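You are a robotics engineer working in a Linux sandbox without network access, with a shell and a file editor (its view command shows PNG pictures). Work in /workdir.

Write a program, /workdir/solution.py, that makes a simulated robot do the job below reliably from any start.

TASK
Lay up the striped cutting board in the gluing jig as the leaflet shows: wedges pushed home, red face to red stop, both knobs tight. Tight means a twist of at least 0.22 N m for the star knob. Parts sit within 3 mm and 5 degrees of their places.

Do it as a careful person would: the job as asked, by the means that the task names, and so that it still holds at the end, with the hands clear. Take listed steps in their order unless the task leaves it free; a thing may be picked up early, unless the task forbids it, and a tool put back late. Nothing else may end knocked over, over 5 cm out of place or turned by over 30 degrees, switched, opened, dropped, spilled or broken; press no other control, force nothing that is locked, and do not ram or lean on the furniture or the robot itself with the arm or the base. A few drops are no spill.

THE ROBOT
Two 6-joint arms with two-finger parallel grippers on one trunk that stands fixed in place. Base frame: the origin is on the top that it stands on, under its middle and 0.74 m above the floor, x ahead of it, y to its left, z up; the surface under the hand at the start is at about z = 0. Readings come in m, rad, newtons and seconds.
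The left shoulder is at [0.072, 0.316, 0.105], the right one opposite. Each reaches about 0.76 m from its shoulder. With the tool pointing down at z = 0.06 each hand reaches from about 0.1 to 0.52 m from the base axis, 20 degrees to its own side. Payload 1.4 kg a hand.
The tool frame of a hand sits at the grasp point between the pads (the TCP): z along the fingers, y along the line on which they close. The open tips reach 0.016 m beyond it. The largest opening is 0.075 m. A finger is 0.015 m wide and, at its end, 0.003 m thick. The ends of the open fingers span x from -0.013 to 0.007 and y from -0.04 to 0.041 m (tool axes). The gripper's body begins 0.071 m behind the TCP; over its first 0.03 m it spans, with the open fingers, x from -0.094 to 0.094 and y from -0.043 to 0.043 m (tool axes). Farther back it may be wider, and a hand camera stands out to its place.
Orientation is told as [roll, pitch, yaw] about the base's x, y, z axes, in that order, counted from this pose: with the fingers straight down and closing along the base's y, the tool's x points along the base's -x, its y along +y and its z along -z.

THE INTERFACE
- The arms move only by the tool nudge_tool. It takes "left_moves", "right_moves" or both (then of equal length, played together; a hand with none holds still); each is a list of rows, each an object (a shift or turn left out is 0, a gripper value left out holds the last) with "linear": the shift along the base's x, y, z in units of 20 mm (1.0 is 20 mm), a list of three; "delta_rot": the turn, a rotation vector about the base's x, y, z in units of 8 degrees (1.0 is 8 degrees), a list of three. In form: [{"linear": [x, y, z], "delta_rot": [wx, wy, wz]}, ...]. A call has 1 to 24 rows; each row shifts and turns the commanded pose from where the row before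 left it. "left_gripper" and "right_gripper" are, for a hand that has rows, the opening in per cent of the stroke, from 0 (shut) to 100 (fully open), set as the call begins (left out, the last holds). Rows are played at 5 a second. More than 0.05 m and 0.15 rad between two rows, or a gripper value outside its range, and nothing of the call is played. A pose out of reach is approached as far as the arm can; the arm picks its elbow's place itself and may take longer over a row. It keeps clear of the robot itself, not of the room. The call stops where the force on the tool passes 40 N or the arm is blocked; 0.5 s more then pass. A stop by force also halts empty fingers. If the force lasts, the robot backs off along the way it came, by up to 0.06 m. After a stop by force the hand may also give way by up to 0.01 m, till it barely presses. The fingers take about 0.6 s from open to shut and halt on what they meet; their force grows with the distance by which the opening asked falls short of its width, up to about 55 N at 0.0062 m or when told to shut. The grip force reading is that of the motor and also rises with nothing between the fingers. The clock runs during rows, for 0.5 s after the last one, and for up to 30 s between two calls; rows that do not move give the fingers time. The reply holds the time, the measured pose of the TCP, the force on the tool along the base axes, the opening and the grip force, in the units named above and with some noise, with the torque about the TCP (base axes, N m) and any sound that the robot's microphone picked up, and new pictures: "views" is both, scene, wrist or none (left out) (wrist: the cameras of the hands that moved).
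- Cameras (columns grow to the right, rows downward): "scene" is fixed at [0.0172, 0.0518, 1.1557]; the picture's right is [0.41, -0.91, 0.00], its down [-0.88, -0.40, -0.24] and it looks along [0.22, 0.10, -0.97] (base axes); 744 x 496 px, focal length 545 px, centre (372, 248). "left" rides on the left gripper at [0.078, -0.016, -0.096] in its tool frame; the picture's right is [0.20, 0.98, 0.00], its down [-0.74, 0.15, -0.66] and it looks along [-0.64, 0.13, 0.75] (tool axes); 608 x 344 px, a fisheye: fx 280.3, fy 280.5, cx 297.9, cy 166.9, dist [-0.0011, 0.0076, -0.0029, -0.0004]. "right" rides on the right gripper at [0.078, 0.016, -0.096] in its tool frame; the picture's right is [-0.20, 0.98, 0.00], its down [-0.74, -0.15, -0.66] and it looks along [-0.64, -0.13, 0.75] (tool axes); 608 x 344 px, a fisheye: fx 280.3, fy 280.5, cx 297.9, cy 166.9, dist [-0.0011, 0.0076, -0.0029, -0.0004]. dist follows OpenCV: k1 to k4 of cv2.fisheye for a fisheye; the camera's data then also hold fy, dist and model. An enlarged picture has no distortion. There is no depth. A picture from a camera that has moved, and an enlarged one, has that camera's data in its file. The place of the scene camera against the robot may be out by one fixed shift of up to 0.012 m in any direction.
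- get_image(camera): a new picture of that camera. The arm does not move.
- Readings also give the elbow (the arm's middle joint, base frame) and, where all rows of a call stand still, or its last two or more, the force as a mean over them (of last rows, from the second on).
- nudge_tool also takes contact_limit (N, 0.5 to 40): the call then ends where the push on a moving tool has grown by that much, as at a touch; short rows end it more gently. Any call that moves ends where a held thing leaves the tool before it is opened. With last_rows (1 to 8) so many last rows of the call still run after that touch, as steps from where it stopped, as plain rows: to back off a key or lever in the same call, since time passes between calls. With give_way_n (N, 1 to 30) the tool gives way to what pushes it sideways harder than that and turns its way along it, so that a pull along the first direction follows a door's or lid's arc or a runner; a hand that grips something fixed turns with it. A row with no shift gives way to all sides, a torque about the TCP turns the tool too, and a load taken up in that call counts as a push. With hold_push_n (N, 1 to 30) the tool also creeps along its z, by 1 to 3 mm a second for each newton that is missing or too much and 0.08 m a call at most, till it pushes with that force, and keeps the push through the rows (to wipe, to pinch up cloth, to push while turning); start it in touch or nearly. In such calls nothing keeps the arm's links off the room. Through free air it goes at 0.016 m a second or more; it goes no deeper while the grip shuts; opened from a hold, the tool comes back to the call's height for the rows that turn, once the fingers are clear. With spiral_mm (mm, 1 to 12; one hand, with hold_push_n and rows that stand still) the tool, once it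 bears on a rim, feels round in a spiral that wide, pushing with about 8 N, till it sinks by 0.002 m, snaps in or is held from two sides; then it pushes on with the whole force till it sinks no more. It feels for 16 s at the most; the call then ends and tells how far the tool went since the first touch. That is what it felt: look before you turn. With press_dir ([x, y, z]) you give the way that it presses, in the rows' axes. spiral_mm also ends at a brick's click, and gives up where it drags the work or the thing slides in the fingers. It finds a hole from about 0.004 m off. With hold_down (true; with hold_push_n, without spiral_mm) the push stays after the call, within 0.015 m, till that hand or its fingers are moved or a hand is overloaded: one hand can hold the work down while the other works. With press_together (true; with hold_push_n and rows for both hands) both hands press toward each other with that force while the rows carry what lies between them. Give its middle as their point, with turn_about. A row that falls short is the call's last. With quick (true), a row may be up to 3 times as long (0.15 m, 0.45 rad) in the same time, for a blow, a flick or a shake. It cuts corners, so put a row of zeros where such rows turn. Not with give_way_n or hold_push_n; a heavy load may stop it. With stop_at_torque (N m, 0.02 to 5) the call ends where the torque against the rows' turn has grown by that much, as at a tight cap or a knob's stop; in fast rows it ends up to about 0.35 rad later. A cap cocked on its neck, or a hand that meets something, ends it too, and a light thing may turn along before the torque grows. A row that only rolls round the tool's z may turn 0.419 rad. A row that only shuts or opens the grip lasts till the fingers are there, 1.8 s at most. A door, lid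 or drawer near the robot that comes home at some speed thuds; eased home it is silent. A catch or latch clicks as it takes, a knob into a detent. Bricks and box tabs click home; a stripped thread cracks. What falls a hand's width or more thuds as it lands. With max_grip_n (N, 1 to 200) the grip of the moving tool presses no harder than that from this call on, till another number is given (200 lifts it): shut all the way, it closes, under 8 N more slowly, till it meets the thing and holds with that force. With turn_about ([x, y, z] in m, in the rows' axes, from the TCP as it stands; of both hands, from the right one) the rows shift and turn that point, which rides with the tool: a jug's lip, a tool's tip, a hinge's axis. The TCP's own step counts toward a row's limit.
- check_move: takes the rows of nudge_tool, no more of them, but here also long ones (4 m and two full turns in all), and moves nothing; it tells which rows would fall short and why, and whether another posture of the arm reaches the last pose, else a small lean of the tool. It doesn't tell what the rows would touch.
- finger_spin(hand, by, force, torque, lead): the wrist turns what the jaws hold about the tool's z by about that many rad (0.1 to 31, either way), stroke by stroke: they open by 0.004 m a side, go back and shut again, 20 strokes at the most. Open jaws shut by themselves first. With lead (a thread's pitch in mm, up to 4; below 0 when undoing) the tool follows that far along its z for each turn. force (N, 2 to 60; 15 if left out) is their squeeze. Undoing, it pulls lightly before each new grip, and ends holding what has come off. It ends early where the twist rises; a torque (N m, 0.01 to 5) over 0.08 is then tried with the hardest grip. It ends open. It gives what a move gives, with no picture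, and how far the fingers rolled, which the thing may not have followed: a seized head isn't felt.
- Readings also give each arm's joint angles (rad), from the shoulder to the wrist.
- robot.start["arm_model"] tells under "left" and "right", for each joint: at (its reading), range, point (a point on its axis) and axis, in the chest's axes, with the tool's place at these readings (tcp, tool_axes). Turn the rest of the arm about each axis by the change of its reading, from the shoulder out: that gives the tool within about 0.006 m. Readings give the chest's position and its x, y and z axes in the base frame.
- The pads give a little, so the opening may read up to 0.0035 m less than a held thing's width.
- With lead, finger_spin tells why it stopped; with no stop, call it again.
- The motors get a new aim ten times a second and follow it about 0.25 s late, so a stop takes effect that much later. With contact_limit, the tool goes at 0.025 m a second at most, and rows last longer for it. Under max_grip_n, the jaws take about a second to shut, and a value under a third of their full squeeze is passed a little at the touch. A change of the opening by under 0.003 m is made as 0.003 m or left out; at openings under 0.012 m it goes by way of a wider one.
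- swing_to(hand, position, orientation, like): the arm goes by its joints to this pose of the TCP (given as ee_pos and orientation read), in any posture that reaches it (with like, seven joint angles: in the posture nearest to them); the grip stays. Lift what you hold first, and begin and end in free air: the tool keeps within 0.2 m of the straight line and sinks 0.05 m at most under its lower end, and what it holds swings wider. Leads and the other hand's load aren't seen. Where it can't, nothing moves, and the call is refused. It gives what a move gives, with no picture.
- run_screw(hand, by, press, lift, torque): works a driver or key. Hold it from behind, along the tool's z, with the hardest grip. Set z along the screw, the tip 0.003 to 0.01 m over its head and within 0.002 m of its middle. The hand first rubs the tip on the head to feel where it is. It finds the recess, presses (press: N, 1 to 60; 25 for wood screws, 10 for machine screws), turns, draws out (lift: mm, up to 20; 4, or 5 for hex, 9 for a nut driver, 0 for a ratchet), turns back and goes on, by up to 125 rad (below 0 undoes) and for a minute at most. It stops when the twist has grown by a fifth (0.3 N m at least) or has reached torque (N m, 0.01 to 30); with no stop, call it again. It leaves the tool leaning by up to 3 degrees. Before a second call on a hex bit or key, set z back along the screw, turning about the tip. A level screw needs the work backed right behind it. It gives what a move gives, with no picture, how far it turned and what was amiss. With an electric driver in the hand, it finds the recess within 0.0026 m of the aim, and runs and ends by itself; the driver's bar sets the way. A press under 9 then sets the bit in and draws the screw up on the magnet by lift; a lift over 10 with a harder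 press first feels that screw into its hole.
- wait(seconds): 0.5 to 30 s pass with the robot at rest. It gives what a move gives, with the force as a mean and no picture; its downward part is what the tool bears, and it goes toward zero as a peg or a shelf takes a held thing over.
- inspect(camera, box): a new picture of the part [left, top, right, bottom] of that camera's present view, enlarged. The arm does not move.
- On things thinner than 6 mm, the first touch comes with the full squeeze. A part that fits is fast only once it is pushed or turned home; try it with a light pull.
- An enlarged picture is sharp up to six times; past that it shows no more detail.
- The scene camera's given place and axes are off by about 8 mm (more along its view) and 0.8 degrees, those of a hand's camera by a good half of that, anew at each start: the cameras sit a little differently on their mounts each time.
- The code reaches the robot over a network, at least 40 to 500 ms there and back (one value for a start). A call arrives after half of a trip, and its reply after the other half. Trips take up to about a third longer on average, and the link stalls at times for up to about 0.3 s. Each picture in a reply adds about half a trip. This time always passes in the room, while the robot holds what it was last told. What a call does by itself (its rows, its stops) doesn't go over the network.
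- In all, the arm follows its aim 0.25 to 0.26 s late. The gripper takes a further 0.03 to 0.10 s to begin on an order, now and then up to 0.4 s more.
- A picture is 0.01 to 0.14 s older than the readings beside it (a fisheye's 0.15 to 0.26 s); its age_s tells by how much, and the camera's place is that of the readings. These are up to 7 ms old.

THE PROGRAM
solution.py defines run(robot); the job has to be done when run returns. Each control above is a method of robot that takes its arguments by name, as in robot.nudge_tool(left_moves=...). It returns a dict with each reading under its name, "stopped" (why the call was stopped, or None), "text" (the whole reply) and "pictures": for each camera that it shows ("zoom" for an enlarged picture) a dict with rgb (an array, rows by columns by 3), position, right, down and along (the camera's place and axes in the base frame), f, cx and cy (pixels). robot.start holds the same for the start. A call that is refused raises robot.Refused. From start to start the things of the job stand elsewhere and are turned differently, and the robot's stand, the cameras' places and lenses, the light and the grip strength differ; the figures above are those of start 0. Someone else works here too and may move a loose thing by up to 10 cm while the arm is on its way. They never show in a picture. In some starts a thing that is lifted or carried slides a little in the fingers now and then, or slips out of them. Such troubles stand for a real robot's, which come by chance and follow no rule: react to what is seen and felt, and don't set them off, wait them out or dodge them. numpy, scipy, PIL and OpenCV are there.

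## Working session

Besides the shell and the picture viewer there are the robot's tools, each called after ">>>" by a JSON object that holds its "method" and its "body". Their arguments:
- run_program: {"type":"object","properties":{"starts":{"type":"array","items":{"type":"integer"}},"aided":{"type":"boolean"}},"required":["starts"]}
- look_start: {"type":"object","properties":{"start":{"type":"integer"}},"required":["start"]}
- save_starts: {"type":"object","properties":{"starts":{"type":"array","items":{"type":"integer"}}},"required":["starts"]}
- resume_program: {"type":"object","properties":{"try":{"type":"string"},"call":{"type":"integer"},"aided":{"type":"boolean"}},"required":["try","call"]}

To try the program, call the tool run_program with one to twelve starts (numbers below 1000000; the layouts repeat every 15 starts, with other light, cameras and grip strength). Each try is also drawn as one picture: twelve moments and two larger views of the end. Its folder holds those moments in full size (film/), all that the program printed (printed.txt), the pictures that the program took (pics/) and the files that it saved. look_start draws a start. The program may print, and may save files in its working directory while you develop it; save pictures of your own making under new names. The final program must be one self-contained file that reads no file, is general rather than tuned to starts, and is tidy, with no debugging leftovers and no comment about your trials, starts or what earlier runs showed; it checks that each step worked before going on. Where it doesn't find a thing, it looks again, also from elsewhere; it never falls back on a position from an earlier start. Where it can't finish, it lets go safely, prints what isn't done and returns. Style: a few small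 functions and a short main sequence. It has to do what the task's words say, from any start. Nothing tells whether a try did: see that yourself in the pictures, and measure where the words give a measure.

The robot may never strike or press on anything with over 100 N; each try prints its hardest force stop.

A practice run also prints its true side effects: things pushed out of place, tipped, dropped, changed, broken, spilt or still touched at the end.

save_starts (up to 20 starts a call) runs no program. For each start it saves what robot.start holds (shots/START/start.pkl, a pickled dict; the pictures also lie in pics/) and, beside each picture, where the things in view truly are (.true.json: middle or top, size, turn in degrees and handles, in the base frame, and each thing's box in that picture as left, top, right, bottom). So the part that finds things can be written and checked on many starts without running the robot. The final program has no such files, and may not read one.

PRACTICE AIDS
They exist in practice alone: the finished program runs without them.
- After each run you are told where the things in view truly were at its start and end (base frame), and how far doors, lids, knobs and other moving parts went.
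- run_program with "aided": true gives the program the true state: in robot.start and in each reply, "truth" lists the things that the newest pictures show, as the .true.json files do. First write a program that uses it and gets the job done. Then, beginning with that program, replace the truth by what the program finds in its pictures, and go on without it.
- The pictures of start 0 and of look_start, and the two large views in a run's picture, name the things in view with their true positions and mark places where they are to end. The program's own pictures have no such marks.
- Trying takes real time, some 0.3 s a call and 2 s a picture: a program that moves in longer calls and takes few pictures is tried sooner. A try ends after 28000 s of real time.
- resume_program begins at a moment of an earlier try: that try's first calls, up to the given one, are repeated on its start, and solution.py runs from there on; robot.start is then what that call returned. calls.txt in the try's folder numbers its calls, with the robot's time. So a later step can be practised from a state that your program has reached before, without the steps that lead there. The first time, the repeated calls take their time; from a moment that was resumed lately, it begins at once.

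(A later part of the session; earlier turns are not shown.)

```bash
cd /workdir; sed -n 100,145p src/c2.py | head -0; sed -n 115,150p src/c2.py | head -0; grep -n "class Linkage" -A40 src/c2.py | sed -n 12,40p; cat src/c3.py src/c4.py
```

```text
120-        self.sag, self.foot = filter_.add([0, .02, .04, .05, .07, 0]), filter_.add([12, 8, 6, .008, .018, .005])
121-        self.seat = filter_.add([7, 7, 7, .006, .006, .006])
122-        self.index = np.r_[self.offset, self.slack, self.sag, self.foot, self.seat]
123-
124-    def loosen(self, q):
125-        """The errors that no model covers hold only near the posture in which they were seen."""
126-        self.filter.renew(self.slack, self.SLACK, np.exp(-norm(q - self.slack_at) / .6))
127-        self.slack_at = q
128-
129-    def error(self, q):
130-        """What has to be added to the joint readings q."""
131-        x, frames = self.filter.x, np.array(chain(self.base, q))
132-        axes = np.array([frame[:3, axis] for frame, (axis, _) in zip(frames, LINKS)])
133-        lever = (apply(frames[-1], np.array([-40, 0, -100])) - frames[:-1, :3, 3]) / 1000
134-        return x[self.offset] + x[self.slack] + (SAG + x[self.sag]) * (axes[:, 1] * lever[:, 0] - axes[:, 0] * lever[:, 1])
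135-
136-    def frames(self, q=None):
137-        q = self.q if q is None else q
138-        return chain(self.base @ pose(*self.filter.x[self.foot]), q + self.error(q))
139-
140-    def tool(self, q=None):
141-        return self.frames(q)[-1]
142-
143-    T = property(tool)
144-
145-    def lens(self):
146-        """The camera's pose in the tool's frame."""
147-        return self.mount @ pose(*self.filter.x[self.seat])
148-


# ---------------------------------------------------------------- the room

WANTED = {'jig': 1, 'walnut': 1, 'caul': 1, 'leaflet': 1, 'padauk': 1, 'maple': 2, 'cherry': 2, 'tub': 1, 'wedge': 2, 'knob': 2}
SYMMETRY = {'jig': 1, 'leaflet': 1, 'wedge': 1, 'knob': 6, 'tub': 16}


def likenesses(kind, T):
    """All the poses in which a thing looks just as it does at T."""
    count = SYMMETRY.get(kind, 2)
    return [T @ pose(rz=2 * np.pi * k / count) for k in range(count)]


class Room:
    """The things on the bench, as far as they have been seen."""

    def __init__(self, robot):
        self.filter, self.things, self.fitted = Filter(), [], []
        self.wall, self.mast = Thing(self.filter, 'wall', WALL), Thing(self.filter, 'mast', MAST)
        self.mast.put(pose(), np.zeros(6))
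        self.left, self.right = self.arms = [Arm(robot, self, side) for side in ('left', 'right')]

    def all(self, kind):
        return [thing for thing in self.things if thing.kind == kind]

    @property
    def jig(self):
        return self.all('jig')[0]

    def missing(self):
        return [kind for kind, count in WANTED.items() if len(self.all(kind)) < count and kind != 'tub']

    def fixtures(self):
        if not self.all('jig'):
            return [self.mast]
        self.wall.put(self.jig.T, np.zeros(6))
        return [self.mast, self.wall]

    def bare(self, picture, points, but=None):
        """Which of these points are neither in nor behind a known thing."""
        eye, free = picture.camera()[:3, 3], np.ones(len(points), bool)
        for thing in self.things + self.fixtures():
            if thing is not but:
                T = inv(thing.T)
                free[free] = ~thing.shape.hides(apply(T, eye), apply(T, points[free]), -3)
        return free

    def sightings(self, picture, thing, centre, radius):
        """Where around a place the colours speak for the thing: (score, picture, pose as the camera sees it)."""
        steps = np.arange(-radius, radius + 1, 20 if thing.kind in ('jig', 'leaflet') else 9)
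        places = np.array(box(steps, steps, (20,)))
        places = places[norm(places[:, :2], axis=1) <= radius] + (*centre[:2], 0)
        heading = twist(self.jig.T)[5] if thing.kind == 'leaflet' else None
        found = picture.search(thing.shape, pose(), places[self.bare(picture, places, thing), :2], 2, heading)
        return [(score, picture, inv(picture.camera()) @ T) for score, T in found
                if self.bare(picture, apply(T, np.array([[0, 0, 20]])), thing)[0]]

    def seek(self, pictures, thing, centre, radius, least, afresh=True):
        """Look for a thing by its colours, and believe the best sighting whose edges agree."""
        sightings = [found for picture in pictures for found in self.sightings(picture, thing, centre, radius)]
        for score, picture, view in sorted(sightings, key=lambda found: -found[0]):
            self.note('seek' if afresh else 'again', picture, thing, score, picture.camera() @ view)
            if score < least:
                break
            picture.arm.loosen(picture.q)
            saved = self.filter.x.copy(), self.filter.P.copy(), thing.guess, thing.holder
            if afresh:
                thing.put(picture.camera() @ view, lying(picture.camera() @ view, 100, 1))
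            view = min(likenesses(thing.kind, view), key=lambda U: norm(twist(inv(U) @ picture.view(thing))[3:]))
            size = thing.shape.size
            misfit = lambda: twist(inv(view) @ picture.view(thing))[[0, 1, 5]] / (50 if thing.shape.long else 3 + size / 70, 3 + size / 100, .3 if thing.kind == 'knob' else .03 + 8 / size)
            surprise = self.filter.update(misfit, picture.unknowns(thing))
            if surprise < 5 and picture.measure(thing, self.things):
                return True
            self.note('fail', picture, thing, surprise, picture.camera() @ view)
            self.filter.x, self.filter.P, thing.guess, thing.holder = saved
        return False

    def follow(self, picture, thing):
        """Measure a known thing again, by way of its colours if the camera's place is still in doubt."""
        expected = picture.view(thing)
        H = self.filter.slope(lambda: twist(inv(expected) @ picture.view(thing))[:2], picture.unknowns(thing))[1]
        doubt = np.sqrt(np.trace(H @ self.filter.P @ H.T))
        if doubt > 12:
            return self.seek([picture], thing, thing.middle, 3 * doubt, .65 if thing.kind in STRIPS else .5, afresh=False)
        return picture.measure(thing, self.things)

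    def discover(self, pictures, kinds):
        """Find what is still wanted of these kinds."""
        for kind in kinds:
            while len(self.all(kind)) < WANTED[kind] and (kind == 'jig' or self.all('jig')):
                thing = Thing(self.filter, kind)
                centre = (300, 0) if kind == 'jig' else apply(self.jig.T, np.array([180 if kind == 'leaflet' else -90, 0, 0]))
                if not self.seek(pictures, thing, centre, 70 if kind == 'leaflet' else 650, .25):
                    break
                self.things.append(thing)
                for picture in pictures:
                    self.follow(picture, thing)
                    if kind == 'caul':
                        self.follow(picture, self.jig)

    def refresh(self, picture, but=None):
        """Measure all that is near in this picture, and follow up loose things that have been moved."""
        for thing in self.things:
            if thing is not but and thing.kind != 'leaflet' and not thing.holder and norm(picture.view(thing)[:3, 3]) < 450:
                if self.follow(picture, thing) is False and thing.kind != 'jig' and thing not in self.fitted:
                    self.seek([picture], thing, thing.middle, 120, .6)

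    def note(self, *a):
        pass


# ---------------------------------------------------------------- moving

def lookout(heading, turn):
    """A high posture in which the hand's camera looks straight down."""
    return np.array([heading, -.1, -.1, -.1, .7 * turn, -1.9 * turn])


class Arm(Linkage):
    """An arm that goes to true poses, leading its joints by as much as friction holds them back."""
    LAG, STIFFNESS = np.array([.25, .6, .6, .45, .7, .6]) * DEG, np.array([80, 80, 80, 20, 10, 10]) * 1000

    def __init__(self, robot, room, side):
        super().__init__(room.filter, side)
        self.robot, self.room, self.held = robot, room, None
        self.read(robot.start)
        self.aim = self.goal = self.q

    def read(self, reply):
        self.reply, j, s = reply, reply[f'{self.side}_joint angles'], self.sign
        self.q = np.array([-s * j[0], j[1], j[3] - np.pi / 2, j[4] - np.pi / 2, s * (j[5] - np.pi / 2), s * j[6]])
        self.gap, self.moment = reply[f'{self.side}_finger_gap'] * 1000, reply[f'{self.side}_moment'][2]
        return reply

    def nudge(self, rows, **options):
        return self.read(self.robot.nudge_tool(**{f'{self.side}_moves': rows}, **options))

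    def grip(self, gap, force=200):
        self.nudge([{}] * (5 if force > 50 else 8), max_grip_n=force, **{f'{self.side}_gripper': float(np.clip(gap / .75, 0, 100))})

    def look(self):
        picture = Picture(self, self.nudge([{}], views='wrist')['pictures'][self.side])
        picture.mask_hand(hand(self.gap, self.sign)[:2])
        return picture

    def relax(self):
        """Command the pose in which the arm is: it stops pressing, and its command is known exactly again."""
        self.goal, reading = self.q, lambda name: self.reply[f'{self.side}_{name}']
        try:
            self.read(self.robot.swing_to(hand=self.side, position=reading('ee_pos'), orientation=reading('orientation'),
                                          like=reading('joint angles')))
            self.aim = self.goal
        except self.robot.Refused:
            self.command([self.goal], 30)

    def command(self, aims, step, **options):
        """Lead the command through these joint positions, in rows of at most step."""
        poses = [chain(self.base, self.aim)[-1]]
        for aim in aims:
            count = int(max(*apart(poses[-1], chain(self.base, aim)[-1]) / (step, .13), *abs(aim - self.aim) / .11)) + 1
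            poses += [chain(self.base, q)[-1] for q in np.linspace(self.aim, aim, count + 1)[1:]]
            self.aim = aim
        rows = [{'linear': list((B - A)[:3, 3] / 20), 'delta_rot': list(twist(B @ inv(A))[3:] / (8 * DEG))}
                for A, B in zip(poses, poses[1:])] + [{}] * 2
        for first in range(0, len(rows), 24):
            stopped = self.nudge(rows[first:first + 24], **options)['stopped']
            if stopped:
                self.aim = self.goal = self.q
                raise Trouble(f'the {self.side} arm stopped: {stopped}')

    def droop(self, q):
        """By how much the load bends each joint."""
        if not self.held:
            return np.zeros(6)
        frames = chain(self.base, q)
        middle, weight = apply(frames[-1] @ self.held.local, self.held.shape.middle), 6.4e-6 * self.held.shape.hulls[0].volume
        return np.array([np.cross(middle - T[:3, 3], (0, 0, weight)) @ T[:3, axis] for T, (axis, _) in zip(frames, LINKS)]) / self.STIFFNESS

    def lead(self, path, step=30, **options):
        """Bring the joints along this path."""
        aims, ahead = [], self.aim - self.goal
        for q in path:
            change, self.goal = q - self.goal, q
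            short = self.droop(q) + self.LAG * np.sign(change) - ahead
            ahead = ahead + short * (1 - np.exp(-abs(change) / np.where(short * change > 0, .2 * DEG, 2 * DEG)))
            aims.append(np.clip(q + ahead, LOWEST, HIGHEST))
        self.command(aims, step, **options)

    def move(self, *poses, step=8, **options):
        """Go straight to each of these poses in turn."""
        path = []
        for A, B in zip([self.tool(self.goal), *poses], poses):
            count = int(max(apart(A, B) / (step, step / 300))) + 1
            path += [self.solve(between(A, B, (k + 1) / count), -.05) for k in range(count)]
        if any(q is None for q in path):
            raise Trouble(f'a move is out of reach for the {self.side} arm')
        self.lead(path, **options)

    def settle(self, T, shifts, turns=(1, 1, 1), at=np.eye(4)):
        """Go to a pose in free air, and correct it until the frame at, which rides with the tool, misses its place
        by no more than these shifts (mm) and turns (degrees)."""
        tolerance = np.r_[shifts, np.multiply(turns, DEG)]
        if apart(self.tool(self.goal), T) @ (1, 100) > .1:
            self.move(T)
        for attempt in range(12):
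            miss = twist(inv(self.tool() @ at) @ T @ at)
            better = self.solve(self.tool() @ at @ pose(*miss * (abs(miss) > tolerance / 2)) @ inv(at), -.1)
            if better is None or (abs(miss) < tolerance * max(1, attempt / 5)).all():
                break
            self.command([self.aim + (better - self.q).clip(-DEG, DEG)], 30)

    def body(self, q, gap=None):
        """The arm's limbs, then its hand, as (shape, pose)."""
        frames = self.frames(q)
        return list(zip(LIMBS, frames)) + [(shape, frames[-1]) for shape in hand(self.gap if gap is None else gap, self.sign)]

    def obstacles(self, but=()):
        return [(thing.shape, thing.T) for thing in self.room.things + self.room.fixtures() if thing not in (self.held, *but)]

    def leeway(self, q, obstacles, gap=None, load=(), least=25):
        """How far the arm, with the (shape, pose in the tool) that it carries, is from touching anything."""
        body = self.body(q, gap)
        front = body[4:] + [(shape, body[-1][1] @ local) for shape, local in load]
        return clearance(front, body[:2], clearance(body[2:4] + front, obstacles, least))

    def route(self, goal):
        """Joint positions from here to the goal, past all that is known."""
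        others = [part for arm in self.room.arms if arm is not self for part in arm.body(arm.q)]
        load = [(self.held.shape, self.held.local)] if self.held else []
        leeway = functools.partial(self.leeway, obstacles=self.obstacles() + others, load=load, least=18)
        ends = [(q, leeway(q)) for q in (self.goal, goal)]
        for attempt in range(400):
            spread, vias = min(attempt / 60, 1), []
            for share in (RANDOM.uniform(0, .4), RANDOM.uniform(.6, 1)):
                shift = spread * RANDOM.normal((0, -.2, -.05, 0, 0, 0), (.2, .2, .25, .2, .1, .5))
                shift[3] -= shift[1] + shift[2]
                vias.append(np.clip(self.goal + share * (goal - self.goal) + shift, LOWEST + .05, HIGHEST - .05))
            path = [q for a, b in zip([self.goal, *vias], [*vias, goal])
                    for q in np.linspace(a, b, int(norm((b - a) * (1.5, 1.5, 1, .7, .6, .5)) / .08) + 2)[1:]]
            if all(leeway(q) > min(17, *[room - 1 + 40 * norm(q - end) for end, room in ends])
                   for q in RANDOM.permutation(path)):
                return [*vias, goal]
        raise Trouble(f'the {self.side} arm finds no free way')

    def travel(self, goal):
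        """Go by a free way to a posture or a pose."""
        goal = goal if goal.ndim == 1 else self.solve(goal, 0)
        if goal is None:
            raise Trouble(f'a place is out of reach for the {self.side} arm')
        if norm(goal - self.goal) > .01:
            self.relax()
            self.lead(self.route(goal), 35)

    def above(self, T, height):
        """A pose this much higher than T, leaning outward and drawn back as far as the reach demands."""
        x, y = unit((T - self.base)[:2, 3])
        for back, lean in itertools.product(np.array([0, .3, -.3, .6, -.6, 1]) * height, np.arange(0, .6, .05)):
            U = pose(*T[:3, 3] + (-x * back, -y * back, height), y * lean, -x * lean) @ pose(*-T[:3, 3]) @ T
            if self.solve(U, .04) is not None:
                return U
        return pose(z=height) @ T

    def rise(self, height):
        T = self.tool(self.goal)
        self.move(self.above(T, min(height, 35)), self.above(T, height), step=10)

    def first_free(self, poses, obstacles, gap=None):
        """The number of the first of these poses that is within reach and leaves room."""
        for number, T in enumerate(poses):
            q = self.solve(T, .04)
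            if q is not None and self.leeway(q, obstacles, gap) > 5:
                return number
        raise Trouble(f'there is no room for the {self.side} hand')

    def park(self):
        """Go to a high posture at the arm's own side."""
        postures = [lookout(self.sign * heading, self.sign) for heading in (.7, .3, 0, -.3, -.6)]
        self.travel(next((q for q in postures if self.leeway(q, self.obstacles(), least=80) > 60), postures[-1]))
```

```bash
cd /workdir; cat src/c5.py
```

```text
# ---------------------------------------------------------------- finding

LOOKOUTS = {'left': [lookout(*view) for view in ((.4, -1), (-.1, -1), (-.5, -1), (-.8, 1), (-.3, 1), (.2, 1), (.7, 1))],
            'right': [np.array([.5, .1, -.2, -.1, 1.05, -1.9])]
            + [lookout(*view) for view in ((.4, 1), (-.1, 1), (.9, -1), (.5, -1), (.2, -1))]}


def seat_camera(arm):
    """Learn from its view of the fingers how the camera sits on the hand."""
    picture, own = arm.look(), Thing(arm.filter, 'fingers', fingers(round(arm.gap, 1)))
    own.put(pose(), [.1] * 3 + [.001] * 3, arm)
    picture.mask_hand([palm(round(arm.gap))])
    picture.measure(own, least=.7)
    picture.mask_hand([own.shape, palm(round(arm.gap))])
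    return picture


def survey(room):
    """Look over the bench with both hands until all things are found."""
    pictures = []
    for arm in room.arms:
        arm.rise(45)
    for arm in room.arms:
        for q in LOOKOUTS[arm.side]:
            if arm is room.left or arm.leeway(q, arm.obstacles(), least=60) > 50:
                arm.travel(q)
                pictures.append(seat_camera(arm))
                if room.all('jig'):
                    room.follow(pictures[-1], room.jig)
                elif len(pictures) >= 4:
                    room.discover(pictures, ['jig'])
        if not room.all('jig'):
            raise Trouble('the jig is not to be seen')
        room.discover(pictures, ['leaflet'])
        arm.park()
    room.discover(pictures, WANTED)
    room.top = ConvexHull(np.concatenate([apply(thing.T, thing.shape.corners)[:, :2] for thing in room.things]
                                         + [[arm.base[:2, 3] for arm in room.arms]])).equations


# ---------------------------------------------------------------- taking and putting down

DROP = {'wedge': 32, 'caul': 58, 'knob': 32}
Hold = collections.namedtuple('Hold', 'cost reach seat width fits')
Plan = collections.namedtuple('Plan', 'cost arm hold gap part_pose tool_pose')


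@functools.cache
def holds(kind):
    """The ways to hold a part, the best first.  The tool's pose on the part is reach at first, and seat once the
    pads have turned the part square to them; fits tells whether it can be fitted in that hold."""
    if kind == 'knob':
        spots = [(0, pose(z=24), 37.2, True)]
    elif kind == 'wedge':
        spots = [(2 * (k % 2), pose(z=60, rz=k * np.pi / 2), 30 + 8 * (k % 2), k == 0) for k in range(4)]
    else:
        best, height, width = (-57, 25, 32) if kind == 'caul' else (22, 30, STRIPS[kind])
        spots = [(abs(x) / 5, pose(best + x, z=height), width, True) for x in (0, 10)]
        spots += [((x / 40) ** 2, pose(x, z=height), width, False) for x in (0, -25, 25, -50, 50, -75, 75, -95, 95)]
    found = []
    for (cost, T, width, fits), lean, roll in itertools.product(spots, (0, 10, -10, 20, -20, 32, -32, 45, -45), (0, 11, -11, 22, -22, 32, -32)):
        reach, seat = [T @ pose(z=-10, rx=r * DEG) @ pose(ry=lean * DEG) @ pose(z=10) @ DOWN for r in (roll, 0)]
        if kind != 'knob' or abs(roll) < 15:
            found.append(Hold(cost + abs(lean) / 8 + abs(roll) / 4, reach, seat, width, fits and abs(lean) <= (32 if kind == 'knob' else 10)))
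    return sorted(found, key=lambda hold: hold.cost)


def best_opening(arm, T, width, obstacles):
    """The leeway of the open hand at T, and the gap that gives it."""
    q = arm.solve(T, .05)
    if q is None or arm.solve(pose(z=30) @ T, .02) is None:
        return -1, 0
    obstacles = obstacles + [(BENCH, pose(z=-3))]
    return max((arm.leeway(q, obstacles, gap, least=10), gap) for gap in np.minimum(width + np.array([28, 18, 11, 6]), 75))


def fitting_place(arm, kind, place, seat):
    """The way round in which a part that is held like this can be brought to its place in the jig, or None."""
    reach = lambda P, z: arm.solve(pose(z=z) @ arm.room.jig.T @ P @ seat, .08)
    options = [P for P in likenesses(kind, place) if reach(P, 0) is not None and reach(P, DROP.get(kind, 20)) is not None]
    return min(options, key=lambda P: abs(reach(P, 0)[5])) if options and arm.side == 'left' else None


def plan_grasp(arms, part, T, place):
    """The best way to take a part that lies at T.  One that needs a second grasp before fitting costs over 25."""
    best = Plan(np.inf, *[None] * 5)
    for hold, arm in itertools.product(holds(part.kind), arms):
        if hold.cost < best.cost:
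            direct = hold.fits and fitting_place(arm, part.kind, place, hold.seat) is not None
            cost = hold.cost + (0 if direct else 25 + (arm.side == 'right'))
            for U in likenesses(part.kind, T) if cost < best.cost else ():
                leeway, gap = best_opening(arm, U @ hold.reach, hold.width, arm.obstacles([part]) + [(part.shape, U)])
                total = cost + max(8 - leeway, 0) ** 2 / 2 + abs(arm.solve(U @ hold.reach)[5]) / 2 if leeway > 1 else np.inf
                if total < best.cost:
                    best = Plan(total, arm, hold, gap, U, U @ hold.reach)
    return best


def still_there(picture, part):
    """Look whether a part lies as it did, but for a shift along its length."""
    spread = (3, 3, 3, .03, .03, .03) if part.holder else lying(part.T, 2.5, .04)
    part.put(part.local, np.maximum(spread, (50 * part.shape.long, 0, 0, 0, 0, 0)), part.holder)
    return picture.measure(part, picture.arm.room.things, .65)


def approach(room, part, place):
    """Bring an open hand close over the part, looking at it twice on the way; returns the plan for the grasp."""
    for _ in range(6):
        plan = plan_grasp(room.arms, part, part.T, place)
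        arm = plan.arm
        if arm is None:
            raise Trouble(f'no hand can get at the {part.kind}')
        room.arms[arm is room.left].park()
        arm.grip(75)
        arm.travel(arm.above(plan.tool_pose, 90))
        for height in (90, 30):
            picture = arm.look()
            room.refresh(picture, part)
            if not (still_there(picture, part) or room.seek([picture], part, part.middle, 130, .3)):
                raise Trouble(f'the {part.kind} is gone')
            before, plan = plan, plan_grasp([arm], part, part.T, place)
            if plan.arm is None or (apart(plan.tool_pose, before.tool_pose) > (height / 3, .4)).any():
                break
            if height < 90:
                return plan
            arm.move(pose(z=30) @ plan.tool_pose)
        arm.rise(50)
    raise Trouble(f'the {part.kind} is not seen well')


def check_hold(arm, along=8):
    """Look where the held part sits in the hand; it may have slid."""
    part, picture = arm.held, arm.look()
    for shift, turn, least in ((2, .03, .8), (7, .15, .55)):
        part.put(part.local, (along if part.shape.long else shift, .7, shift, .01, turn, .007), arm)
        if picture.measure(part, arm.room.things, least):
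            return picture
    raise Trouble(f'the {part.kind} is not in the hand as it should be')


def pick(room, part, place):
    """Take the part and lift it; returns the arm that has it."""
    _, arm, hold, gap, _, T = approach(room, part, place)
    arm.grip(gap)
    arm.settle(pose(z=24) @ T, (2.5, 1.5, 2), at=pose(z=TIP))
    arm.move(T, step=6)
    if abs((arm.tool() - T)[2, 3]) > 7:
        raise Trouble(f'a finger has landed on something at the {part.kind}')
    arm.grip(0)
    if not -4.5 < arm.gap - hold.width < 2.5:
        raise Trouble(f'the fingers have missed the {part.kind}')
    part.put(pose(*(inv(arm.tool()) @ T)[:3, 3] * (1, 0, 1)) @ inv(hold.seat), np.zeros(6), arm)
    arm.held = part
    arm.rise(80)
    check_hold(arm, 40)
    return arm


def fit_to_place(arm, place):
    """The held part's place, the right way round, if it can be fitted as it is held; else None."""
    kind, seat = arm.held.kind, inv(arm.held.local)
    if any((apart(hold.seat, seat) < (11, .2)).all() for hold in holds(kind) if hold.fits):
        return fitting_place(arm, kind, place, seat)
    return None


def release(arm, extra=8):
    """Open the fingers a little and draw them out."""
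    part = arm.held
    T = part.T
    arm.grip(arm.gap + extra)
    part.put(T, (3, 3, 2, .02, .02, .03))
    arm.held = None
    arm.relax()
    arm.rise(90)
    arm.grip(75)


def free_spot(arm, part, place):
    """A bare spot on the bench where the held part can be put down and the left hand can take it for fitting."""
    room, options, obstacles = arm.room, [], arm.obstacles() + [arm.body(arm.q)[0], arm.room.left.body(arm.room.left.q)[0]]
    for x, y, turn in RANDOM.uniform((110, -200, -np.pi), (480, 560, np.pi), (4000, 3)):
        T = pose(x, y, rz=turn)
        inside = (apply(T, part.shape.corners)[:, :2] @ room.top[:, :2].T + room.top[:, 2]).max() < 0
        if inside and len(options) < 150 and arm.solve(T @ inv(part.local), .1) is not None:
            space = clearance([(part.shape, T)], obstacles, 45)
            options += [(space - norm((T - part.T)[:2, 3]) / 40, T)] * int(space > 12)
    for _, T in sorted(options, key=lambda option: -option[0]):
        leeway, _ = best_opening(arm, T @ inv(part.local), arm.gap, arm.obstacles())
        if leeway > 8 and plan_grasp([room.left], part, T, place).cost < 3:
            return T
    raise Trouble(f'there is no room to put down the {part.kind}')


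def put_down(arm, part, place):
    spot = free_spot(arm, part, place)
    arm.travel(arm.above(spot @ inv(part.local), 80))
    arm.room.refresh(check_hold(arm))
    arm.move(*[pose(z=z) @ spot @ inv(part.local) for z in (28, -1.5)], step=6)
    release(arm, 16)


def fetch(room, part, place):
    """Get the part into the left hand, by way of the bench if need be; returns its place, the right way round."""
    for _ in range(3):
        arm = part.holder if part.holder in room.arms else pick(room, part, place)
        if fit_to_place(arm, place) is not None:
            return fit_to_place(arm, place)
        put_down(arm, part, place)
    raise Trouble(f'the {part.kind} does not come into the right hold')


# ---------------------------------------------------------------- fitting

def carrying(arm, P):
    """The tool's pose that puts the held part at P in the jig."""
    return arm.room.jig.T @ P @ inv(arm.held.local)


def look_at_work(arm):
    """Measure the held part and the jig in one picture."""
    if not check_hold(arm).measure(arm.room.jig, arm.room.things, .4):
        raise Trouble('the jig is not seen')


def hover(arm, P, height):
    """Bring the held part this high over P in the jig, and take a fresh look at both."""
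    arm.travel(arm.above(carrying(arm, P), height + 45))
    arm.move(arm.above(carrying(arm, P), height))
    look_at_work(arm)


def bring(arm, P, shifts, turns=(1, 1, 1), point=0):
    """Settle the held part at P in the jig, with these tolerances for a point along its length."""
    arm.settle(carrying(arm, P), shifts, turns, arm.held.local @ pose(point))


def expect(arm, P, most):
    """Make sure that the held part has come down to P, rather than landed on something."""
    if (arm.T - carrying(arm, P))[2, 3] > most:
        raise Trouble(f'the {arm.held.kind} has caught on something')


def misplacement(picture, part, place, spread):
    """Measure how far a part lies from a place in the jig, along that place's axes."""
    room = picture.arm.room
    picture.measure(room.jig, room.things, .4)
    part.put(place, spread, room.jig)
    if not picture.measure(part, room.things):
        raise Trouble(f'the {part.kind} is not where it was put')
    return twist(inv(place) @ part.local)


def inspect(room, part, place, spread):
    """Look at a part in the jig from close by; returns how far it lies from this place."""
    arm = room.left
    turn = np.arctan2(*arm.T[1::-1, 0])
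    views = [arm.above(pose(*part.middle, rz=turn + more) @ pose(-back) @ DOWN, 100)
             for back in ((80, 40, 0) if part.shape.long else (20, 0)) for more in (np.pi, 0, 2.5, -2.5)]
    arm.travel(views[arm.first_free(views, arm.obstacles())])
    return misplacement(arm.look(), part, place, spread)


def demand(part, miss, shift=2.8, turn=3):
    if norm(miss[:3]) > shift or norm(miss[3:]) > turn * DEG:
        raise Trouble(f'the {part.kind} lies {norm(miss[:3]):.1f} mm and {norm(miss[3:]) / DEG:.1f} degrees off its place')


def push_strip(room, strip, place):
    """Push a strip toward the fence with the side of the shut fingers, low enough not to tip it."""
    arm, width = room.left, STRIPS[strip.kind]
    start, end = strip.local[0, 3] - width / 2 - 8, place[0, 3] - width / 2 + 7
    tips = [lambda x, y=y, lean=lean, turn=turn: room.jig.T @ pose(x, y * np.sign(turn), PLATE + 7, ry=-lean * DEG) @ pose(z=TIP, rz=turn) @ DOWN
            for y, lean in ((0, 10), (10, 10), (21, 10), (21, 6), (21, 2)) for turn in np.array([1, -1]) * np.sign(arm.q[5]) * np.pi / 2]
    tip = tips[arm.first_free([tip(start) for tip in tips], arm.obstacles([strip]), 0)]
    arm.grip(0)
    arm.travel(arm.above(tip(start), 75))
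    arm.settle(pose(z=30) @ tip(start), (2, 2, 1.5), at=pose(z=TIP))
    arm.move(tip(start), tip(end), step=4)
    arm.move(tip(end - 15))
    arm.rise(80)
    arm.grip(75)


def lay_strip(room, strip, place):
    """Lower one end between the rails, slide it up to its rail, lower the other end, and close the gap."""
    arm, place = room.left, fetch(room, strip, place)
    tilted = lambda inset, height, tilt: pose(-9) @ place @ pose(120 - inset, 0, height, ry=tilt * DEG) @ pose(-120)
    hover(arm, tilted(7, 12, 5), 21)
    bring(arm, tilted(7, 12, 5), (2, 2, 2), (1, 1, .7))
    arm.move(*[carrying(arm, tilted(*way)) for way in ((7, 1, 5), (-8, 1, 5), (-7, -1, -1), (-1, -3, 0))], step=3)
    release(arm, 7)
    miss = inspect(room, strip, pose(-9) @ place, (20, 3, 4, .02, .04, .02))
    demand(strip, miss * (0, 0, 1, 0, 1, 0), 2.8, 1.3)
    for _ in range(3):
        push_strip(room, strip, place)
        miss = inspect(room, strip, place, (1, 3, 2, .02, .02, .02))
        if abs(miss[1]) + 100 * abs(miss[5]) < 2.5:
            break
    demand(strip, miss)


def set_wedge(room, wedge, place):
    """Slide a wedge down the slope of its stop, and push it in until it is as deep as the leaflet shows."""
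    arm, place = room.left, fetch(room, wedge, place)
    at = lambda x, z: pose(x, 0, z) @ place
    hover(arm, at(1, 31), 10)
    bring(arm, at(1, 31), (1, 1, 2))
    arm.move(*[carrying(arm, at(*way)) for way in ((1, 21.5), (-4, 21), (-3, 14), (-.5, 7))], step=3)
    expect(arm, at(0, 7), 6)
    look_at_work(arm)
    bring(arm, at(-.5, 7), (3, .5, 4), (.7, 2, 2))
    goal, jammed = carrying(arm, at(0, -5)), (.4, 2, 3, .02, .005, .005)
    for _ in range(4):
        arm.move(goal, step=3)
        arm.relax()
        held = wedge.local
        proud = misplacement(arm.look(), wedge, place, jammed)[2]
        print('proud', proud)
        wedge.put(held, np.zeros(6), arm)
        if proud < 1:
            break
        goal = pose(z=-min(2.5 * proud, 6)) @ goal
    release(arm, 16)
    demand(wedge, inspect(room, wedge, place, jammed), 3.2)


def lay_caul(room, caul, place):
    """Put the near hole over its stud, then swing the far hole over the other stud while lowering the caul."""
    arm, place = room.left, fetch(room, caul, place)
    over = lambda depth, tilt, swing=0: (place @ pose(-HOLE_X, 0, STUD_TOP - STRIP_TOP - depth, rz=swing * DEG)
                                         @ pose(ry=-tilt * DEG) @ pose(HOLE_X))
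    hover(arm, over(-7, 1.5), 6)
    bring(arm, over(-5, 1.5), (.7, .7, 2), (1, .7, .4), -HOLE_X)
    arm.move(*[carrying(arm, over(*way)) for way in ((3, 1.5), (6, 1.5, 1.5), (9, 1.5, -1.5), (12, 1, 1), (15, 0))], step=3)
    expect(arm, over(15, 0), 7)
    for depth in (30, 53):
        arm.move(carrying(arm, over(depth, 0)), step=3)
        expect(arm, over(depth, 0), 8)
    release(arm, 16)
    demand(caul, inspect(room, caul, place, (1, 1, 3, .03, .02, .01)))


def onto_stud(room, knob, place):
    """Lower a knob over its stud, trying here and there for the bore, until it rests on the thread."""
    arm, place = room.left, fetch(room, knob, place)
    over = lambda height, radius=0, angle=0: pose(radius * np.cos(angle), radius * np.sin(angle), STUD_TOP - CAUL_TOP + height) @ place
    sunk = lambda: (arm.T - carrying(arm, over(0)))[2, 3] < -2.2
    hover(arm, over(7), 6)
    for attempt in range(8):
        aside = over(0, 1.5 * (attempt > 1), 2.4 * attempt)
        bring(arm, pose(z=4) @ aside, (.6, .6, 1.5), (1, 1, 5))
        arm.move(carrying(arm, pose(z=-5) @ aside), step=2)
        print('knob at', attempt, twist(inv(over(0)) @ inv(room.jig.T) @ knob.T))
        if not sunk():
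            arm.move(*[carrying(arm, over(-6, 2.5, angle)) for angle in np.linspace(0, 4 * np.pi, 20)], step=2)
            print('knob at circ', twist(inv(over(0)) @ inv(room.jig.T) @ knob.T))
        if sunk():
            break
        arm.move(carrying(arm, over(12)), step=4)
        look_at_work(arm)
    expect(arm, over(0), -2)
    arm.move(carrying(arm, over(-20)), step=3)
    expect(arm, over(-20), 6)
    arm.relax()
    arm.grip(54)
    arm.held = None
    knob.put(over(-20), (.3, .3, 3, .005, .005, .05), room.jig)


def turning_way(arm, knob, tool):
    """The hand's lean and the two ends of a stroke, in degrees, with which there is reach and room at a knob."""
    free = lambda T: arm.solve(T, .08) is not None and arm.leeway(arm.solve(T), arm.obstacles([knob]), 54) > 3
    for (first, last), lean in itertools.product(((60, -60), (60, 0), (0, -60)), (0, -10, 10, -20, -32)):
        if all(free(tool(lean, turn)) for turn in range(last, first + 1, 30)):
            return lean, first, last
    raise Trouble('there is no room to turn the knob')


def tighten(room, knob, place):
    """Turn a knob clockwise, stroke by stroke, until it has gone on some way against well over the twist asked."""
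    arm, felt = room.left, [0]
    tool = lambda lean, turn: room.jig.T @ place @ pose(z=14, rz=turn * DEG) @ pose(ry=lean * DEG) @ pose(z=10) @ DOWN
    lean, first, last = turning_way(arm, knob, tool)
    print('way', (lean, first, last))
    if apart(arm.T, tool(lean, 0))[0] > 25:
        arm.travel(arm.above(tool(lean, first), 50))
    for _ in range(3300 // (first - last)):
        arm.move(tool(lean, first + 5), tool(lean, first), step=35)
        idle, turn = np.clip(arm.moment, .05, .25), first
        arm.settle(tool(lean, first), (5, 4, 4), (3, 3, 3))
        arm.grip(0)
        while turn > last and min(felt[-3:]) < .26:
            if not 33 < arm.gap < 40:
                raise Trouble('the fingers have missed the knob')
            turn = max(turn - (60 if felt[-1] < .1 else 10), last)
            arm.move(pose(z=-1) @ tool(lean, turn), step=35)
            felt.append(arm.moment - idle)
            print('   turn', turn, arm.moment, arm.gap, idle)
        arm.relax()
        arm.grip(54)
        if min(felt[-3:]) >= .26:
            return
    raise Trouble('the knob does not get tight')


def screw_on(room, knob, place):
    outward = -(inv(room.jig.T @ place) @ room.left.base)[:2, 3]
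    place = place @ pose(rz=np.arctan2(outward[1], outward[0]))
    if knob.holder is not room.jig or norm((knob.local - place)[:2, 3]) > 3:
        onto_stud(room, knob, place)
    tighten(room, knob, place)
    room.left.rise(80)
    room.left.grip(75)
    demand(knob, inspect(room, knob, place, (.3, .3, 3, .005, .005, .3)) * (0, 0, 1, 0, 0, 0), 3.5)


def places():
    """Each part's kind, its place in the jig and how it is fitted, in the leaflet's order."""
    widths = np.array([STRIPS[wood] for wood in LAY_UP])
    return ([(wood, pose(x, 0, PLATE, rz=np.pi / 2), lay_strip) for wood, x in zip(LAY_UP, widths / 2 - np.cumsum(widths))]
            + [('wedge', pose(-155, y, PLATE + 12), set_wedge) for y in (STOP_Y, -STOP_Y)]
            + [('caul', pose(np.mean(STUD_X), 0, STRIP_TOP), lay_caul)]
            + [('knob', pose(x, 0, CAUL_TOP), screw_on) for x in STUD_X[::-1]])


def recover(room):
    """Bring the hands into a known state after a step has failed."""
    for arm in room.arms:
        if arm.held and arm.gap < 8:
            T = arm.held.T
            arm.held.put(pose(*T[:2, 3], rz=np.arctan2(T[1, 0], T[0, 0])), lying(pose(), 30, .5))
            arm.held = None
        if arm.gap < 70:
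            arm.relax()
            if not arm.held:
                arm.grip(arm.gap + 10)
            arm.rise(60)


def fit(room, kind, place, method):
    for _ in range(4):
        loose = [part for part in room.all(kind) if part not in room.fitted]
        part = min(loose, key=lambda part: -1 if part.holder else plan_grasp(room.arms, part, part.T, place).cost)
        try:
            method(room, part, place)
            return room.fitted.append(part)
        except Trouble as trouble:
            print(f'Trying again: {trouble}')
            recover(room)
    raise Trouble(f'the {kind} does not get into its place')


def run(robot):
    room = Room(robot)
    survey(room)
    for kind, place, method in places():
        fit(room, kind, place, method)
```

```bash
cd /workdir; cat dev/h.py dev/off.py dev/sum.sh dev/lg.sh dev/mall.sh; cat dev/t1.py | head -40; ps aux | head -30; free -m
```

```text
# ================= dev harness
import pickle,time,traceback,os,sys
np.set_printoptions(precision=2,suppress=True,linewidth=170)
_log=open('log.txt','w');_print=print
def print(*a): _print(*a,file=_log,flush=True)
class Proxy:
    def __init__(s,robot): s.r=robot;s.n=0;s.start=robot.start;s.Refused=robot.Refused;s.truth={};s.last=robot.start
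    def __getattr__(s,name):
        def f(**k):
            try: r=getattr(s.r,name)(**k);s.n+=1
            except s.Refused as e: print('REFUSED',name,str(e)[:150]);raise
            if 'time' in r: s.last=r
            sd=k.get('hand') or k.get('camera') or ('left' if 'left_moves' in k else 'right')
            o={a:(len(b) if a.endswith('moves') else round(b,2) if isinstance(b,float) else b) for a,b in k.items() if a not in('position','orientation','like') and b!=200}
            print('  #%d'%s.n,r.get('time'),name[:5],o,r.get(sd+'_ee_pos'),'F',r.get(sd+'_contact_force'),'gap',r.get(sd+'_finger_gap'),r['stopped'] or '',*[v for a,v in r.items() if 'sound' in a])
            if r['stopped'] or name not in('nudge_tool','get_image','swing_to') or set(k)-{sd+'_moves',sd+'_gripper','views','max_grip_n'} and name=='nudge_tool': print('     TEXT',[l for l in r['text'].split('\n') if not l.startswith(('left','right','chest','time'))])
            if r.get('truth'): s.truth=r['truth']
            return r
        return f
def draw(pic,scale=1):
    im=(pic.rgb*(.8+.2*pic.clear[...,None])).clip(0,255).astype(np.uint8)
    for t,view in pic.seen:
        try: P=pic.outline(t.shape,view,[])[0]
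        except Exception: continue
        for u in pic.project(apply(view,P)): cv2.circle(im,(int(round(u[0])),int(round(u[1]))),0,(0,255,0),1)
    cv2.imwrite('o%03d.png'%pic.n,im[...,::-1])
_look=Arm.look
def look(s):
    p=_look(s);p.n=s.robot.n;p.seen=[]
    if s.robot.r is not None and hasattr(s.robot,'last'):
        d=dict(s.robot.last['pictures'][s.side]);d['rgb']=cv2.imencode('.png',d['rgb'])[1];dump(s.room,'s%03d'%p.n,dict(pic=d,side=s.side,truth=s.robot.last.get('truth')))
    return p
Arm.look=look
_measure=Picture.measure
def measure(s,thing,others=(),least=.55):
    e=s.view(thing);r=_measure(s,thing,others,least)
    if r is not None: print('    measure#%d'%s.n,thing.kind,r,'share %.2f'%s.share,'moved',twist(inv(e)@s.view(thing))*[1,1,1,57.3,57.3,57.3])
    if r is not None: s.seen=[x for x in s.seen if x[0] is not thing]+[(thing,s.view(thing))];draw(s)
    return r
Picture.measure=measure
Room.note=lambda s,tag,pic,thing,score,T:print('    ',tag,'#%d'%pic.n,thing.kind,'%.2f'%score,T[:2,3],'%.0f'%(twist(T)[5]/DEG))
def traced(f,after=None):
    def g(*a,**k):
        t=time.process_time();print('>',f.__name__,*[x.kind if isinstance(x,Thing) else x.side if isinstance(x,Arm) else '' for x in a]);r=f(*a,**k)
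        print('<',f.__name__,'cpu %.1f'%(time.process_time()-t),after(a,r) if after else '');return r
    return g
for _n in 'survey pick put_down free_spot hover release inspect push_strip'.split():
    if _n in globals(): globals()[_n]=traced(globals()[_n])
approach=traced(approach,lambda a,r:('cost %.1f'%r.cost,r.arm.side,twist(r.hold.reach@DOWN)*[1,1,1,57.3,57.3,57.3],r.gap))
_mis=misplacement
def misplacement(pic,part,place,spread):
    r=_mis(pic,part,place,spread);print('    OFF',part.kind,r*[1,1,1,57.3,57.3,57.3],truth_of(pic.arm,part));return r
def truth_of(arm,part):
    c=[t for t in arm.robot.truth if part.kind in t['name']];t=min(c,key=lambda t:norm(np.array(t['centre'])*1000-part.middle)) if c else None
    return t and ('true',t['centre'],t['yaw'],t['tilt'])
check_hold=traced(check_hold,lambda a,r:twist(inv(a[0].held.local)@DOWN)*[1,1,1,57.3,57.3,57.3])
_move=Arm.move
def move(s,*P,**k):
    _move(s,*P,**k);print('    miss',(s.tool()-P[-1])[:3,3],twist(s.tool()@inv(P[-1]))[3:]/DEG,'dq',(s.q-s.goal)/DEG)
Arm.move=move
_settle=Arm.settle
def settle(s,T,*a,**k):
    n=s.robot.n;_settle(s,T,*a,**k);at=k.get('at',a[2] if len(a)>2 else pose());print('    settled',s.robot.n-n,twist(inv(T@at)@s.tool()@at)*[1,1,1,57.3,57.3,57.3])
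Arm.settle=settle
_command=Arm.command;CMD=[]
def command(s,aims,step,**k):
    q=s.q;_command(s,aims,step,**k);CMD.append((s.robot.n,s.side,q,np.array(aims),s.q,s.droop(s.q),s.held and s.held.kind))
Arm.command=command
def dump(room,name,more={}):
    th=lambda t:(t.kind,t.index,t.guess,t.holder and getattr(t.holder,'side','jig'))
    d=dict(x=room.filter.x,P=room.filter.P,things=[th(t) for t in room.things],fitted=[room.things.index(t) for t in room.fitted],top=getattr(room,'top',None),n=room.left.robot.n,
        arms=[{k:getattr(a,k) for k in('q','gap','aim','goal','slack_at')} for a in room.arms])
    pickle.dump({**d,**more},open(name+'.pkl','wb'))
    if not more: print('=== checkpoint',name,'call',d['n'])
def load(room,path):
    d=pickle.load(open(path,'rb'));A={a.side:a for a in room.arms}
    for k,i,g,h in d['things']:
        t=Thing(room.filter,k);t.index,t.guess,t.holder=i,g,room.jig if h=='jig' else A.get(h);room.things.append(t)
        if h in A: A[h].held=t
    room.filter.x,room.filter.P,room.top=d['x'],d['P'],d['top'];room.fitted=[room.things[i] for i in d['fitted']]
    for a,v in zip(room.arms,d['arms']): a.__dict__.update({k:v[k] for k in('q','gap','aim','goal','slack_at')})
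    room.left.robot.n=d['n'];return d
def report(room):
    for t in room.things: print('  thing',t.kind,t.T[:3,3],twist(t.T)[3:]/DEG,'in jig',twist(inv(room.jig.T)@t.T)*[1,1,1,57.3,57.3,57.3])
def run(robot):
    robot=Proxy(robot);room=Room(robot);t0=time.process_time()
    try:
        if RESUME: load(room,RESUME)
        else: survey(room);report(room);dump(room,'c0')
        if 'experiment' in globals(): experiment(room)
        else:
          for kind,place,method in places()[len(room.fitted):UPTO]:
            print('=== fit',kind);fit(room,kind,place,method);dump(room,'c%d'%len(room.fitted))
    except Exception as e:
        print(traceback.format_exc());_print('FAIL',repr(e)[:200]);dump(room,'cx')
    pickle.dump(CMD,open('cmd.pkl','wb'));report(room);_print('fitted',len(room.fitted),'calls',robot.n,'cpu %.0f'%(time.process_time()-t0))
# offline access to a saved look: room,pic=state('016_start0',246)
import glob,os,pickle,json,sys
os.makedirs('/tmp/off',exist_ok=True);os.chdir('/tmp/off')
exec(''.join(open(f).read() for f in sorted(glob.glob('/workdir/src/c[1-9].py')))+open('/workdir/dev/h.py').read())
print=_print
class Dummy:
    start=pickle.load(open('/workdir/shots/0/start.pkl','rb'));Refused=Exception
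def state(run,n):
    room=Room(Proxy(Dummy));d=load(room,f'/workdir/runs/{run}/s{n:03d}.pkl');arm=room.arms[d['side']=='right']
    p=Picture(arm,{**d['pic'],'rgb':cv2.imdecode(d['pic']['rgb'],1)});p.mask_hand(hand(arm.gap,arm.sign)[:2]);p.n=n;p.seen=[]
    return room,p
#!/bin/bash
# sum.sh RUN... : key events
for r in "$@"; do echo "## $r $(tail -1 /workdir/runs/$r/printed.txt | cut -c1-100)"; grep -E "^=== fit|OFF|Trying|proud|knob at|^way|Error|^Trouble|REFUSED|TEXT \['|^< approach" /workdir/runs/$r/log.txt | sed 's/  */ /g;s/< approach cpu//;s/array//' | cut -c1-${W:-140}; done
#!/bin/bash
# lg.sh run from-pattern to-pattern [all]
sed -n "/$2/,/$3/p" /workdir/runs/$1/log.txt | sed "s/left_moves/L/;s/right_moves/R/;s/nudge //;s/_gripper//;s/  */ /g;s/np.int64//;s/array//" | cut -c1-${W:-125} | if [ -z "$4" ]; then grep -v "^ #.*gap [0-9.]* *$" | grep -v "^> \(release\|push\|check_hold\|pick\|insp\|hover\|free\|appr\)\|^< \(release\|push\|pick\|insp\|hover\|free\|put\)\|TEXT \[\]\|^ miss\|^ thing"; else cat; fi
#!/bin/bash
cd /workdir; export OMP_NUM_THREADS=1; python3 dev/mock.py 0$1 1$1 2$1 3$1 4$1 5$1 6$1 7$1 > dev/o1 2>&1 & python3 dev/mock.py 8$1 9$1 10$1 11$1 12$1 13$1 14$1 > dev/o2 2>&1; wait; cat dev/o1 dev/o2
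exec(open('/workdir/dev/off.py').read())
def crop(pic,shape,views,half=70,k=5):
    c=pic.project(apply(views[0],shape.middle));o=(c-half).round().astype(int).clip(0)
    raw=cv2.imdecode(pickle.load(open(pic.f,'rb'))['pic']['rgb'],1)
    im=cv2.resize((255*(raw[o[1]:o[1]+2*half,o[0]:o[0]+2*half]/255)**.6).astype(np.uint8),None,fx=k,fy=k,interpolation=cv2.INTER_CUBIC)
    for view,col in zip(views,((0,255,0),(255,0,0))):
        for u in pic.project(apply(view,pic.outline(shape,view,[])[0])): cv2.circle(im,np.int32((u-o+.5)*k),1,col,-1)
    return im[...,::-1]
if __name__=='__main__':
  ims=[]
  for n in (474,478):
    room,pic=state('023_start0',n);pic.f=f'/workdir/runs/023_start0/s{n}.pkl';k=pic.arm.held
    print(twist(inv(k.local)@DOWN));L=k.local
    if n==474: L0=L
    ims.append(crop(pic,k.shape,[inv(pic.arm.lens())@L0@pose(-.5,0,2)]))
  cv2.imwrite('/workdir/dev/m1.png',np.hstack(ims))
USER       PID %CPU %MEM    VSZ   RSS TTY      STAT START   TIME COMMAND
root         1  0.2  0.3  65916 13508 ?        S<Ll Dec30   1:44 /process_api --firecracker-init --addr 0.0.0.0:2024 --max-ws-buffer-size 32768 --block-local-connections --log-vsock-port 5002 --control-vsock-port 5001 --listen-vsock-port 2024 --tcp-readiness-only --auth-required
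root         2  0.0  0.0      0     0 ?        S    Dec30   0:00 [kthreadd]
root         3  0.0  0.0      0     0 ?        S    Dec30   0:00 [pool_workqueue_release]
root         4  0.0  0.0      0     0 ?        I<   Dec30   0:00 [kworker/R-rcu_gp]
root         5  0.0  0.0      0     0 ?        I<   Dec30   0:00 [kworker/R-sync_wq]
root         6  0.0  0.0      0     0 ?        I<   Dec30   0:00 [kworker/R-kvfree_rcu_reclaim]
root         7  0.0  0.0      0     0 ?        I<   Dec30   0:00 [kworker/R-slub_flushwq]
root         8  0.0  0.0      0     0 ?        I<   Dec30   0:00 [kworker/R-netns]
root        10  0.0  0.0      0     0 ?        I<   Dec30   0:00 [kworker/0:0H-kblockd]
root        13  0.0  0.0      0     0 ?        I<   Dec30   0:00 [kworker/R-mm_percpu_wq]
root        14  0.0  0.0      0     0 ?        S    Dec30   0:00 [ksoftirqd/0]
root        15  0.0  0.0      0     0 ?        I    Dec30   0:03 [rcu_preempt]
root        16  0.0  0.0      0     0 ?        S    Dec30   0:00 [rcu_exp_par_gp_kthread_worker/0]
root        17  0.0  0.0      0     0 ?        S    Dec30   0:00 [rcu_exp_gp_kthread_worker]
root        18  0.0  0.0      0     0 ?        S    Dec30   0:00 [migration/0]
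root        19  0.0  0.0      0     0 ?        I<   Dec30   0:00 [kworker/R-vmap_drain]
root        20  0.0  0.0      0     0 ?        I<   Dec30   0:00 [kworker/R-vmap_drain_helpers]
root        21  0.0  0.0      0     0 ?        S    Dec30   0:00 [cpuhp/0]
root        22  0.0  0.0      0     0 ?        S    Dec30   0:00 [cpuhp/1]
root        23  0.0  0.0      0     0 ?        S    Dec30   0:00 [migration/1]
root        24  0.0  0.0      0     0 ?        S    Dec30   0:00 [ksoftirqd/1]
root        26  0.0  0.0      0     0 ?        I<   Dec30   0:00 [kworker/1:0H-kblockd]
root        27  0.0  0.0      0     0 ?        S    Dec30   0:00 [kdevtmpfs]
root        28  0.0  0.0      0     0 ?        I<   Dec30   0:00 [kworker/R-inet_frag_wq]
root        29  0.0  0.0      0     0 ?        I    Dec30   0:00 [rcu_tasks_kthread]
root        30  0.0  0.0      0     0 ?        I    Dec30   0:00 [rcu_tasks_rude_kthread]
root        31  0.0  0.0      0     0 ?        I<   Dec30   0:00 [kworker/R-cgroup_pidlist_destroy]
root        32  0.0  0.0      0     0 ?        S    Dec30   0:00 [kauditd]
root        33  0.0  0.0      0     0 ?        S<   Dec30   0:00 [pr/ttyS0]
               total        used        free      shared  buff/cache   available
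Mem:            3984         334        3681          13         185        3650
Swap:              0           0           0
```

```bash
cd /workdir; for s in 16 17 18 19 20; do echo == $s; grep -n "measure#.*padauk" runs/030_start$s/log.txt | tail -8 | cut -c1-130; done
```

```text
== 16
236:    measure#51 padauk True share 1.00 moved [-0.61 -1.69  1.22 -0.21 -0.03 -0.08]
243:    measure#53 padauk True share 1.00 moved [-0.   -0.57  0.03 -0.03  0.01 -0.01]
596:    measure#206 padauk True share 1.00 moved [-0.05  0.38  0.17 -0.08  0.    0.04]
601:    measure#208 padauk True share 1.00 moved [-1.58  0.55 -0.15 -0.04  0.   -0.22]
617:    measure#217 padauk True share 1.00 moved [ 3.05  0.32  0.72 -0.93  0.44 -0.26]
628:    measure#222 padauk True share 0.99 moved [-0.36  0.05 -0.52 -0.12 -0.4  -0.05]
649:    measure#231 padauk True share 1.00 moved [ 0.42 -1.89  0.76  0.64  0.29 -0.87]
672:    measure#242 padauk False share 0.37 moved [0. 0. 0. 0. 0. 0.]
== 17
228:    measure#50 padauk True share 1.00 moved [ 0.61  3.19 -2.38  0.21 -0.11 -0.19]
235:    measure#52 padauk True share 1.00 moved [ 0.45  0.9  -0.58  0.03 -0.12 -0.25]
510:    measure#171 padauk True share 0.99 moved [-0.62  1.64 -0.15 -0.   -0.01 -0.3 ]
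514:    measure#173 padauk True share 0.94 moved [-0.82  0.27 -0.46 -0.05 -0.05 -0.14]
528:    measure#180 padauk True share 1.00 moved [ 0.91  0.55 -1.19 -0.91  0.21 -0.28]
539:    measure#185 padauk True share 1.00 moved [-0.04  0.02 -0.94 -0.25 -0.51 -0.07]
560:    measure#194 padauk True share 1.00 moved [-0.55 -2.14  2.02  0.51  0.72 -0.39]
583:    measure#205 padauk False share 0.46 moved [0. 0. 0. 0. 0. 0.]
== 18
229:    measure#51 padauk True share 1.00 moved [-3.3   1.88 -1.71  0.08  0.17  0.01]
236:    measure#53 padauk True share 1.00 moved [ 0.69 -0.41 -0.71 -0.05 -0.06  0.06]
510:    measure#172 padauk True share 0.94 moved [-0.66 -0.41 -0.02  0.    0.   -0.02]
517:    measure#174 padauk True share 0.97 moved [ 2.01  0.77 -0.06  0.05 -0.01 -0.31]
530:    measure#180 padauk True share 1.00 moved [ 1.11  0.28  0.25 -0.29  0.86 -0.21]
540:    measure#184 padauk True share 1.00 moved [-1.02  0.1  -0.49  0.09 -0.36 -0.04]
563:    measure#195 padauk True share 0.62 moved [-0.41 -0.39  2.38  0.55  0.86 -0.61]
586:    measure#206 padauk False share 0.40 moved [-0. -0.  0.  0.  0.  0.]
== 19
241:    measure#53 padauk True share 1.00 moved [ 0.99 -0.65 -0.61 -0.06 -0.07  0.01]
596:    measure#203 padauk True share 1.00 moved [-1.14  0.93 -0.02 -0.   -0.   -0.14]
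601:    measure#205 padauk True share 1.00 moved [-0.56  0.08 -0.06  0.01 -0.   -0.07]
615:    measure#212 padauk False share 0.67 moved [0. 0. 0. 0. 0. 0.]
616:    measure#212 padauk True share 0.98 moved [-8.82 -0.66  6.28  0.22  1.38  0.03]
627:    measure#217 padauk True share 0.99 moved [ 0.2   0.04  0.23 -0.03  0.15 -0.04]
648:    measure#226 padauk True share 0.99 moved [ 0.22  0.78  1.7   0.69  0.5  -0.32]
671:    measure#237 padauk False share 0.54 moved [ 0. -0.  0.  0.  0.  0.]
== 20
226:    measure#50 padauk True share 1.00 moved [ 0.6  -4.06 -4.03 -0.22  0.11 -0.06]
233:    measure#52 padauk True share 0.98 moved [-0.08 -0.26 -0.68 -0.03  0.1   0.  ]
498:    measure#165 padauk True share 1.00 moved [ 1.61 -1.24 -0.08 -0.01  0.01 -0.33]
502:    measure#167 padauk True share 0.93 moved [-0.7   0.11 -0.21 -0.01  0.03 -0.12]
516:    measure#174 padauk True share 1.00 moved [ 2.52  0.6  -1.6  -0.53 -0.19 -0.13]
527:    measure#179 padauk True share 0.92 moved [-0.04  0.06  0.08  0.08 -0.   -0.01]
548:    measure#188 padauk True share 0.99 moved [-0.1  -1.65  1.68  0.4   0.64 -0.63]
571:    measure#199 padauk False share 0.38 moved [-0. -0.  0.  0.  0.  0.]
```

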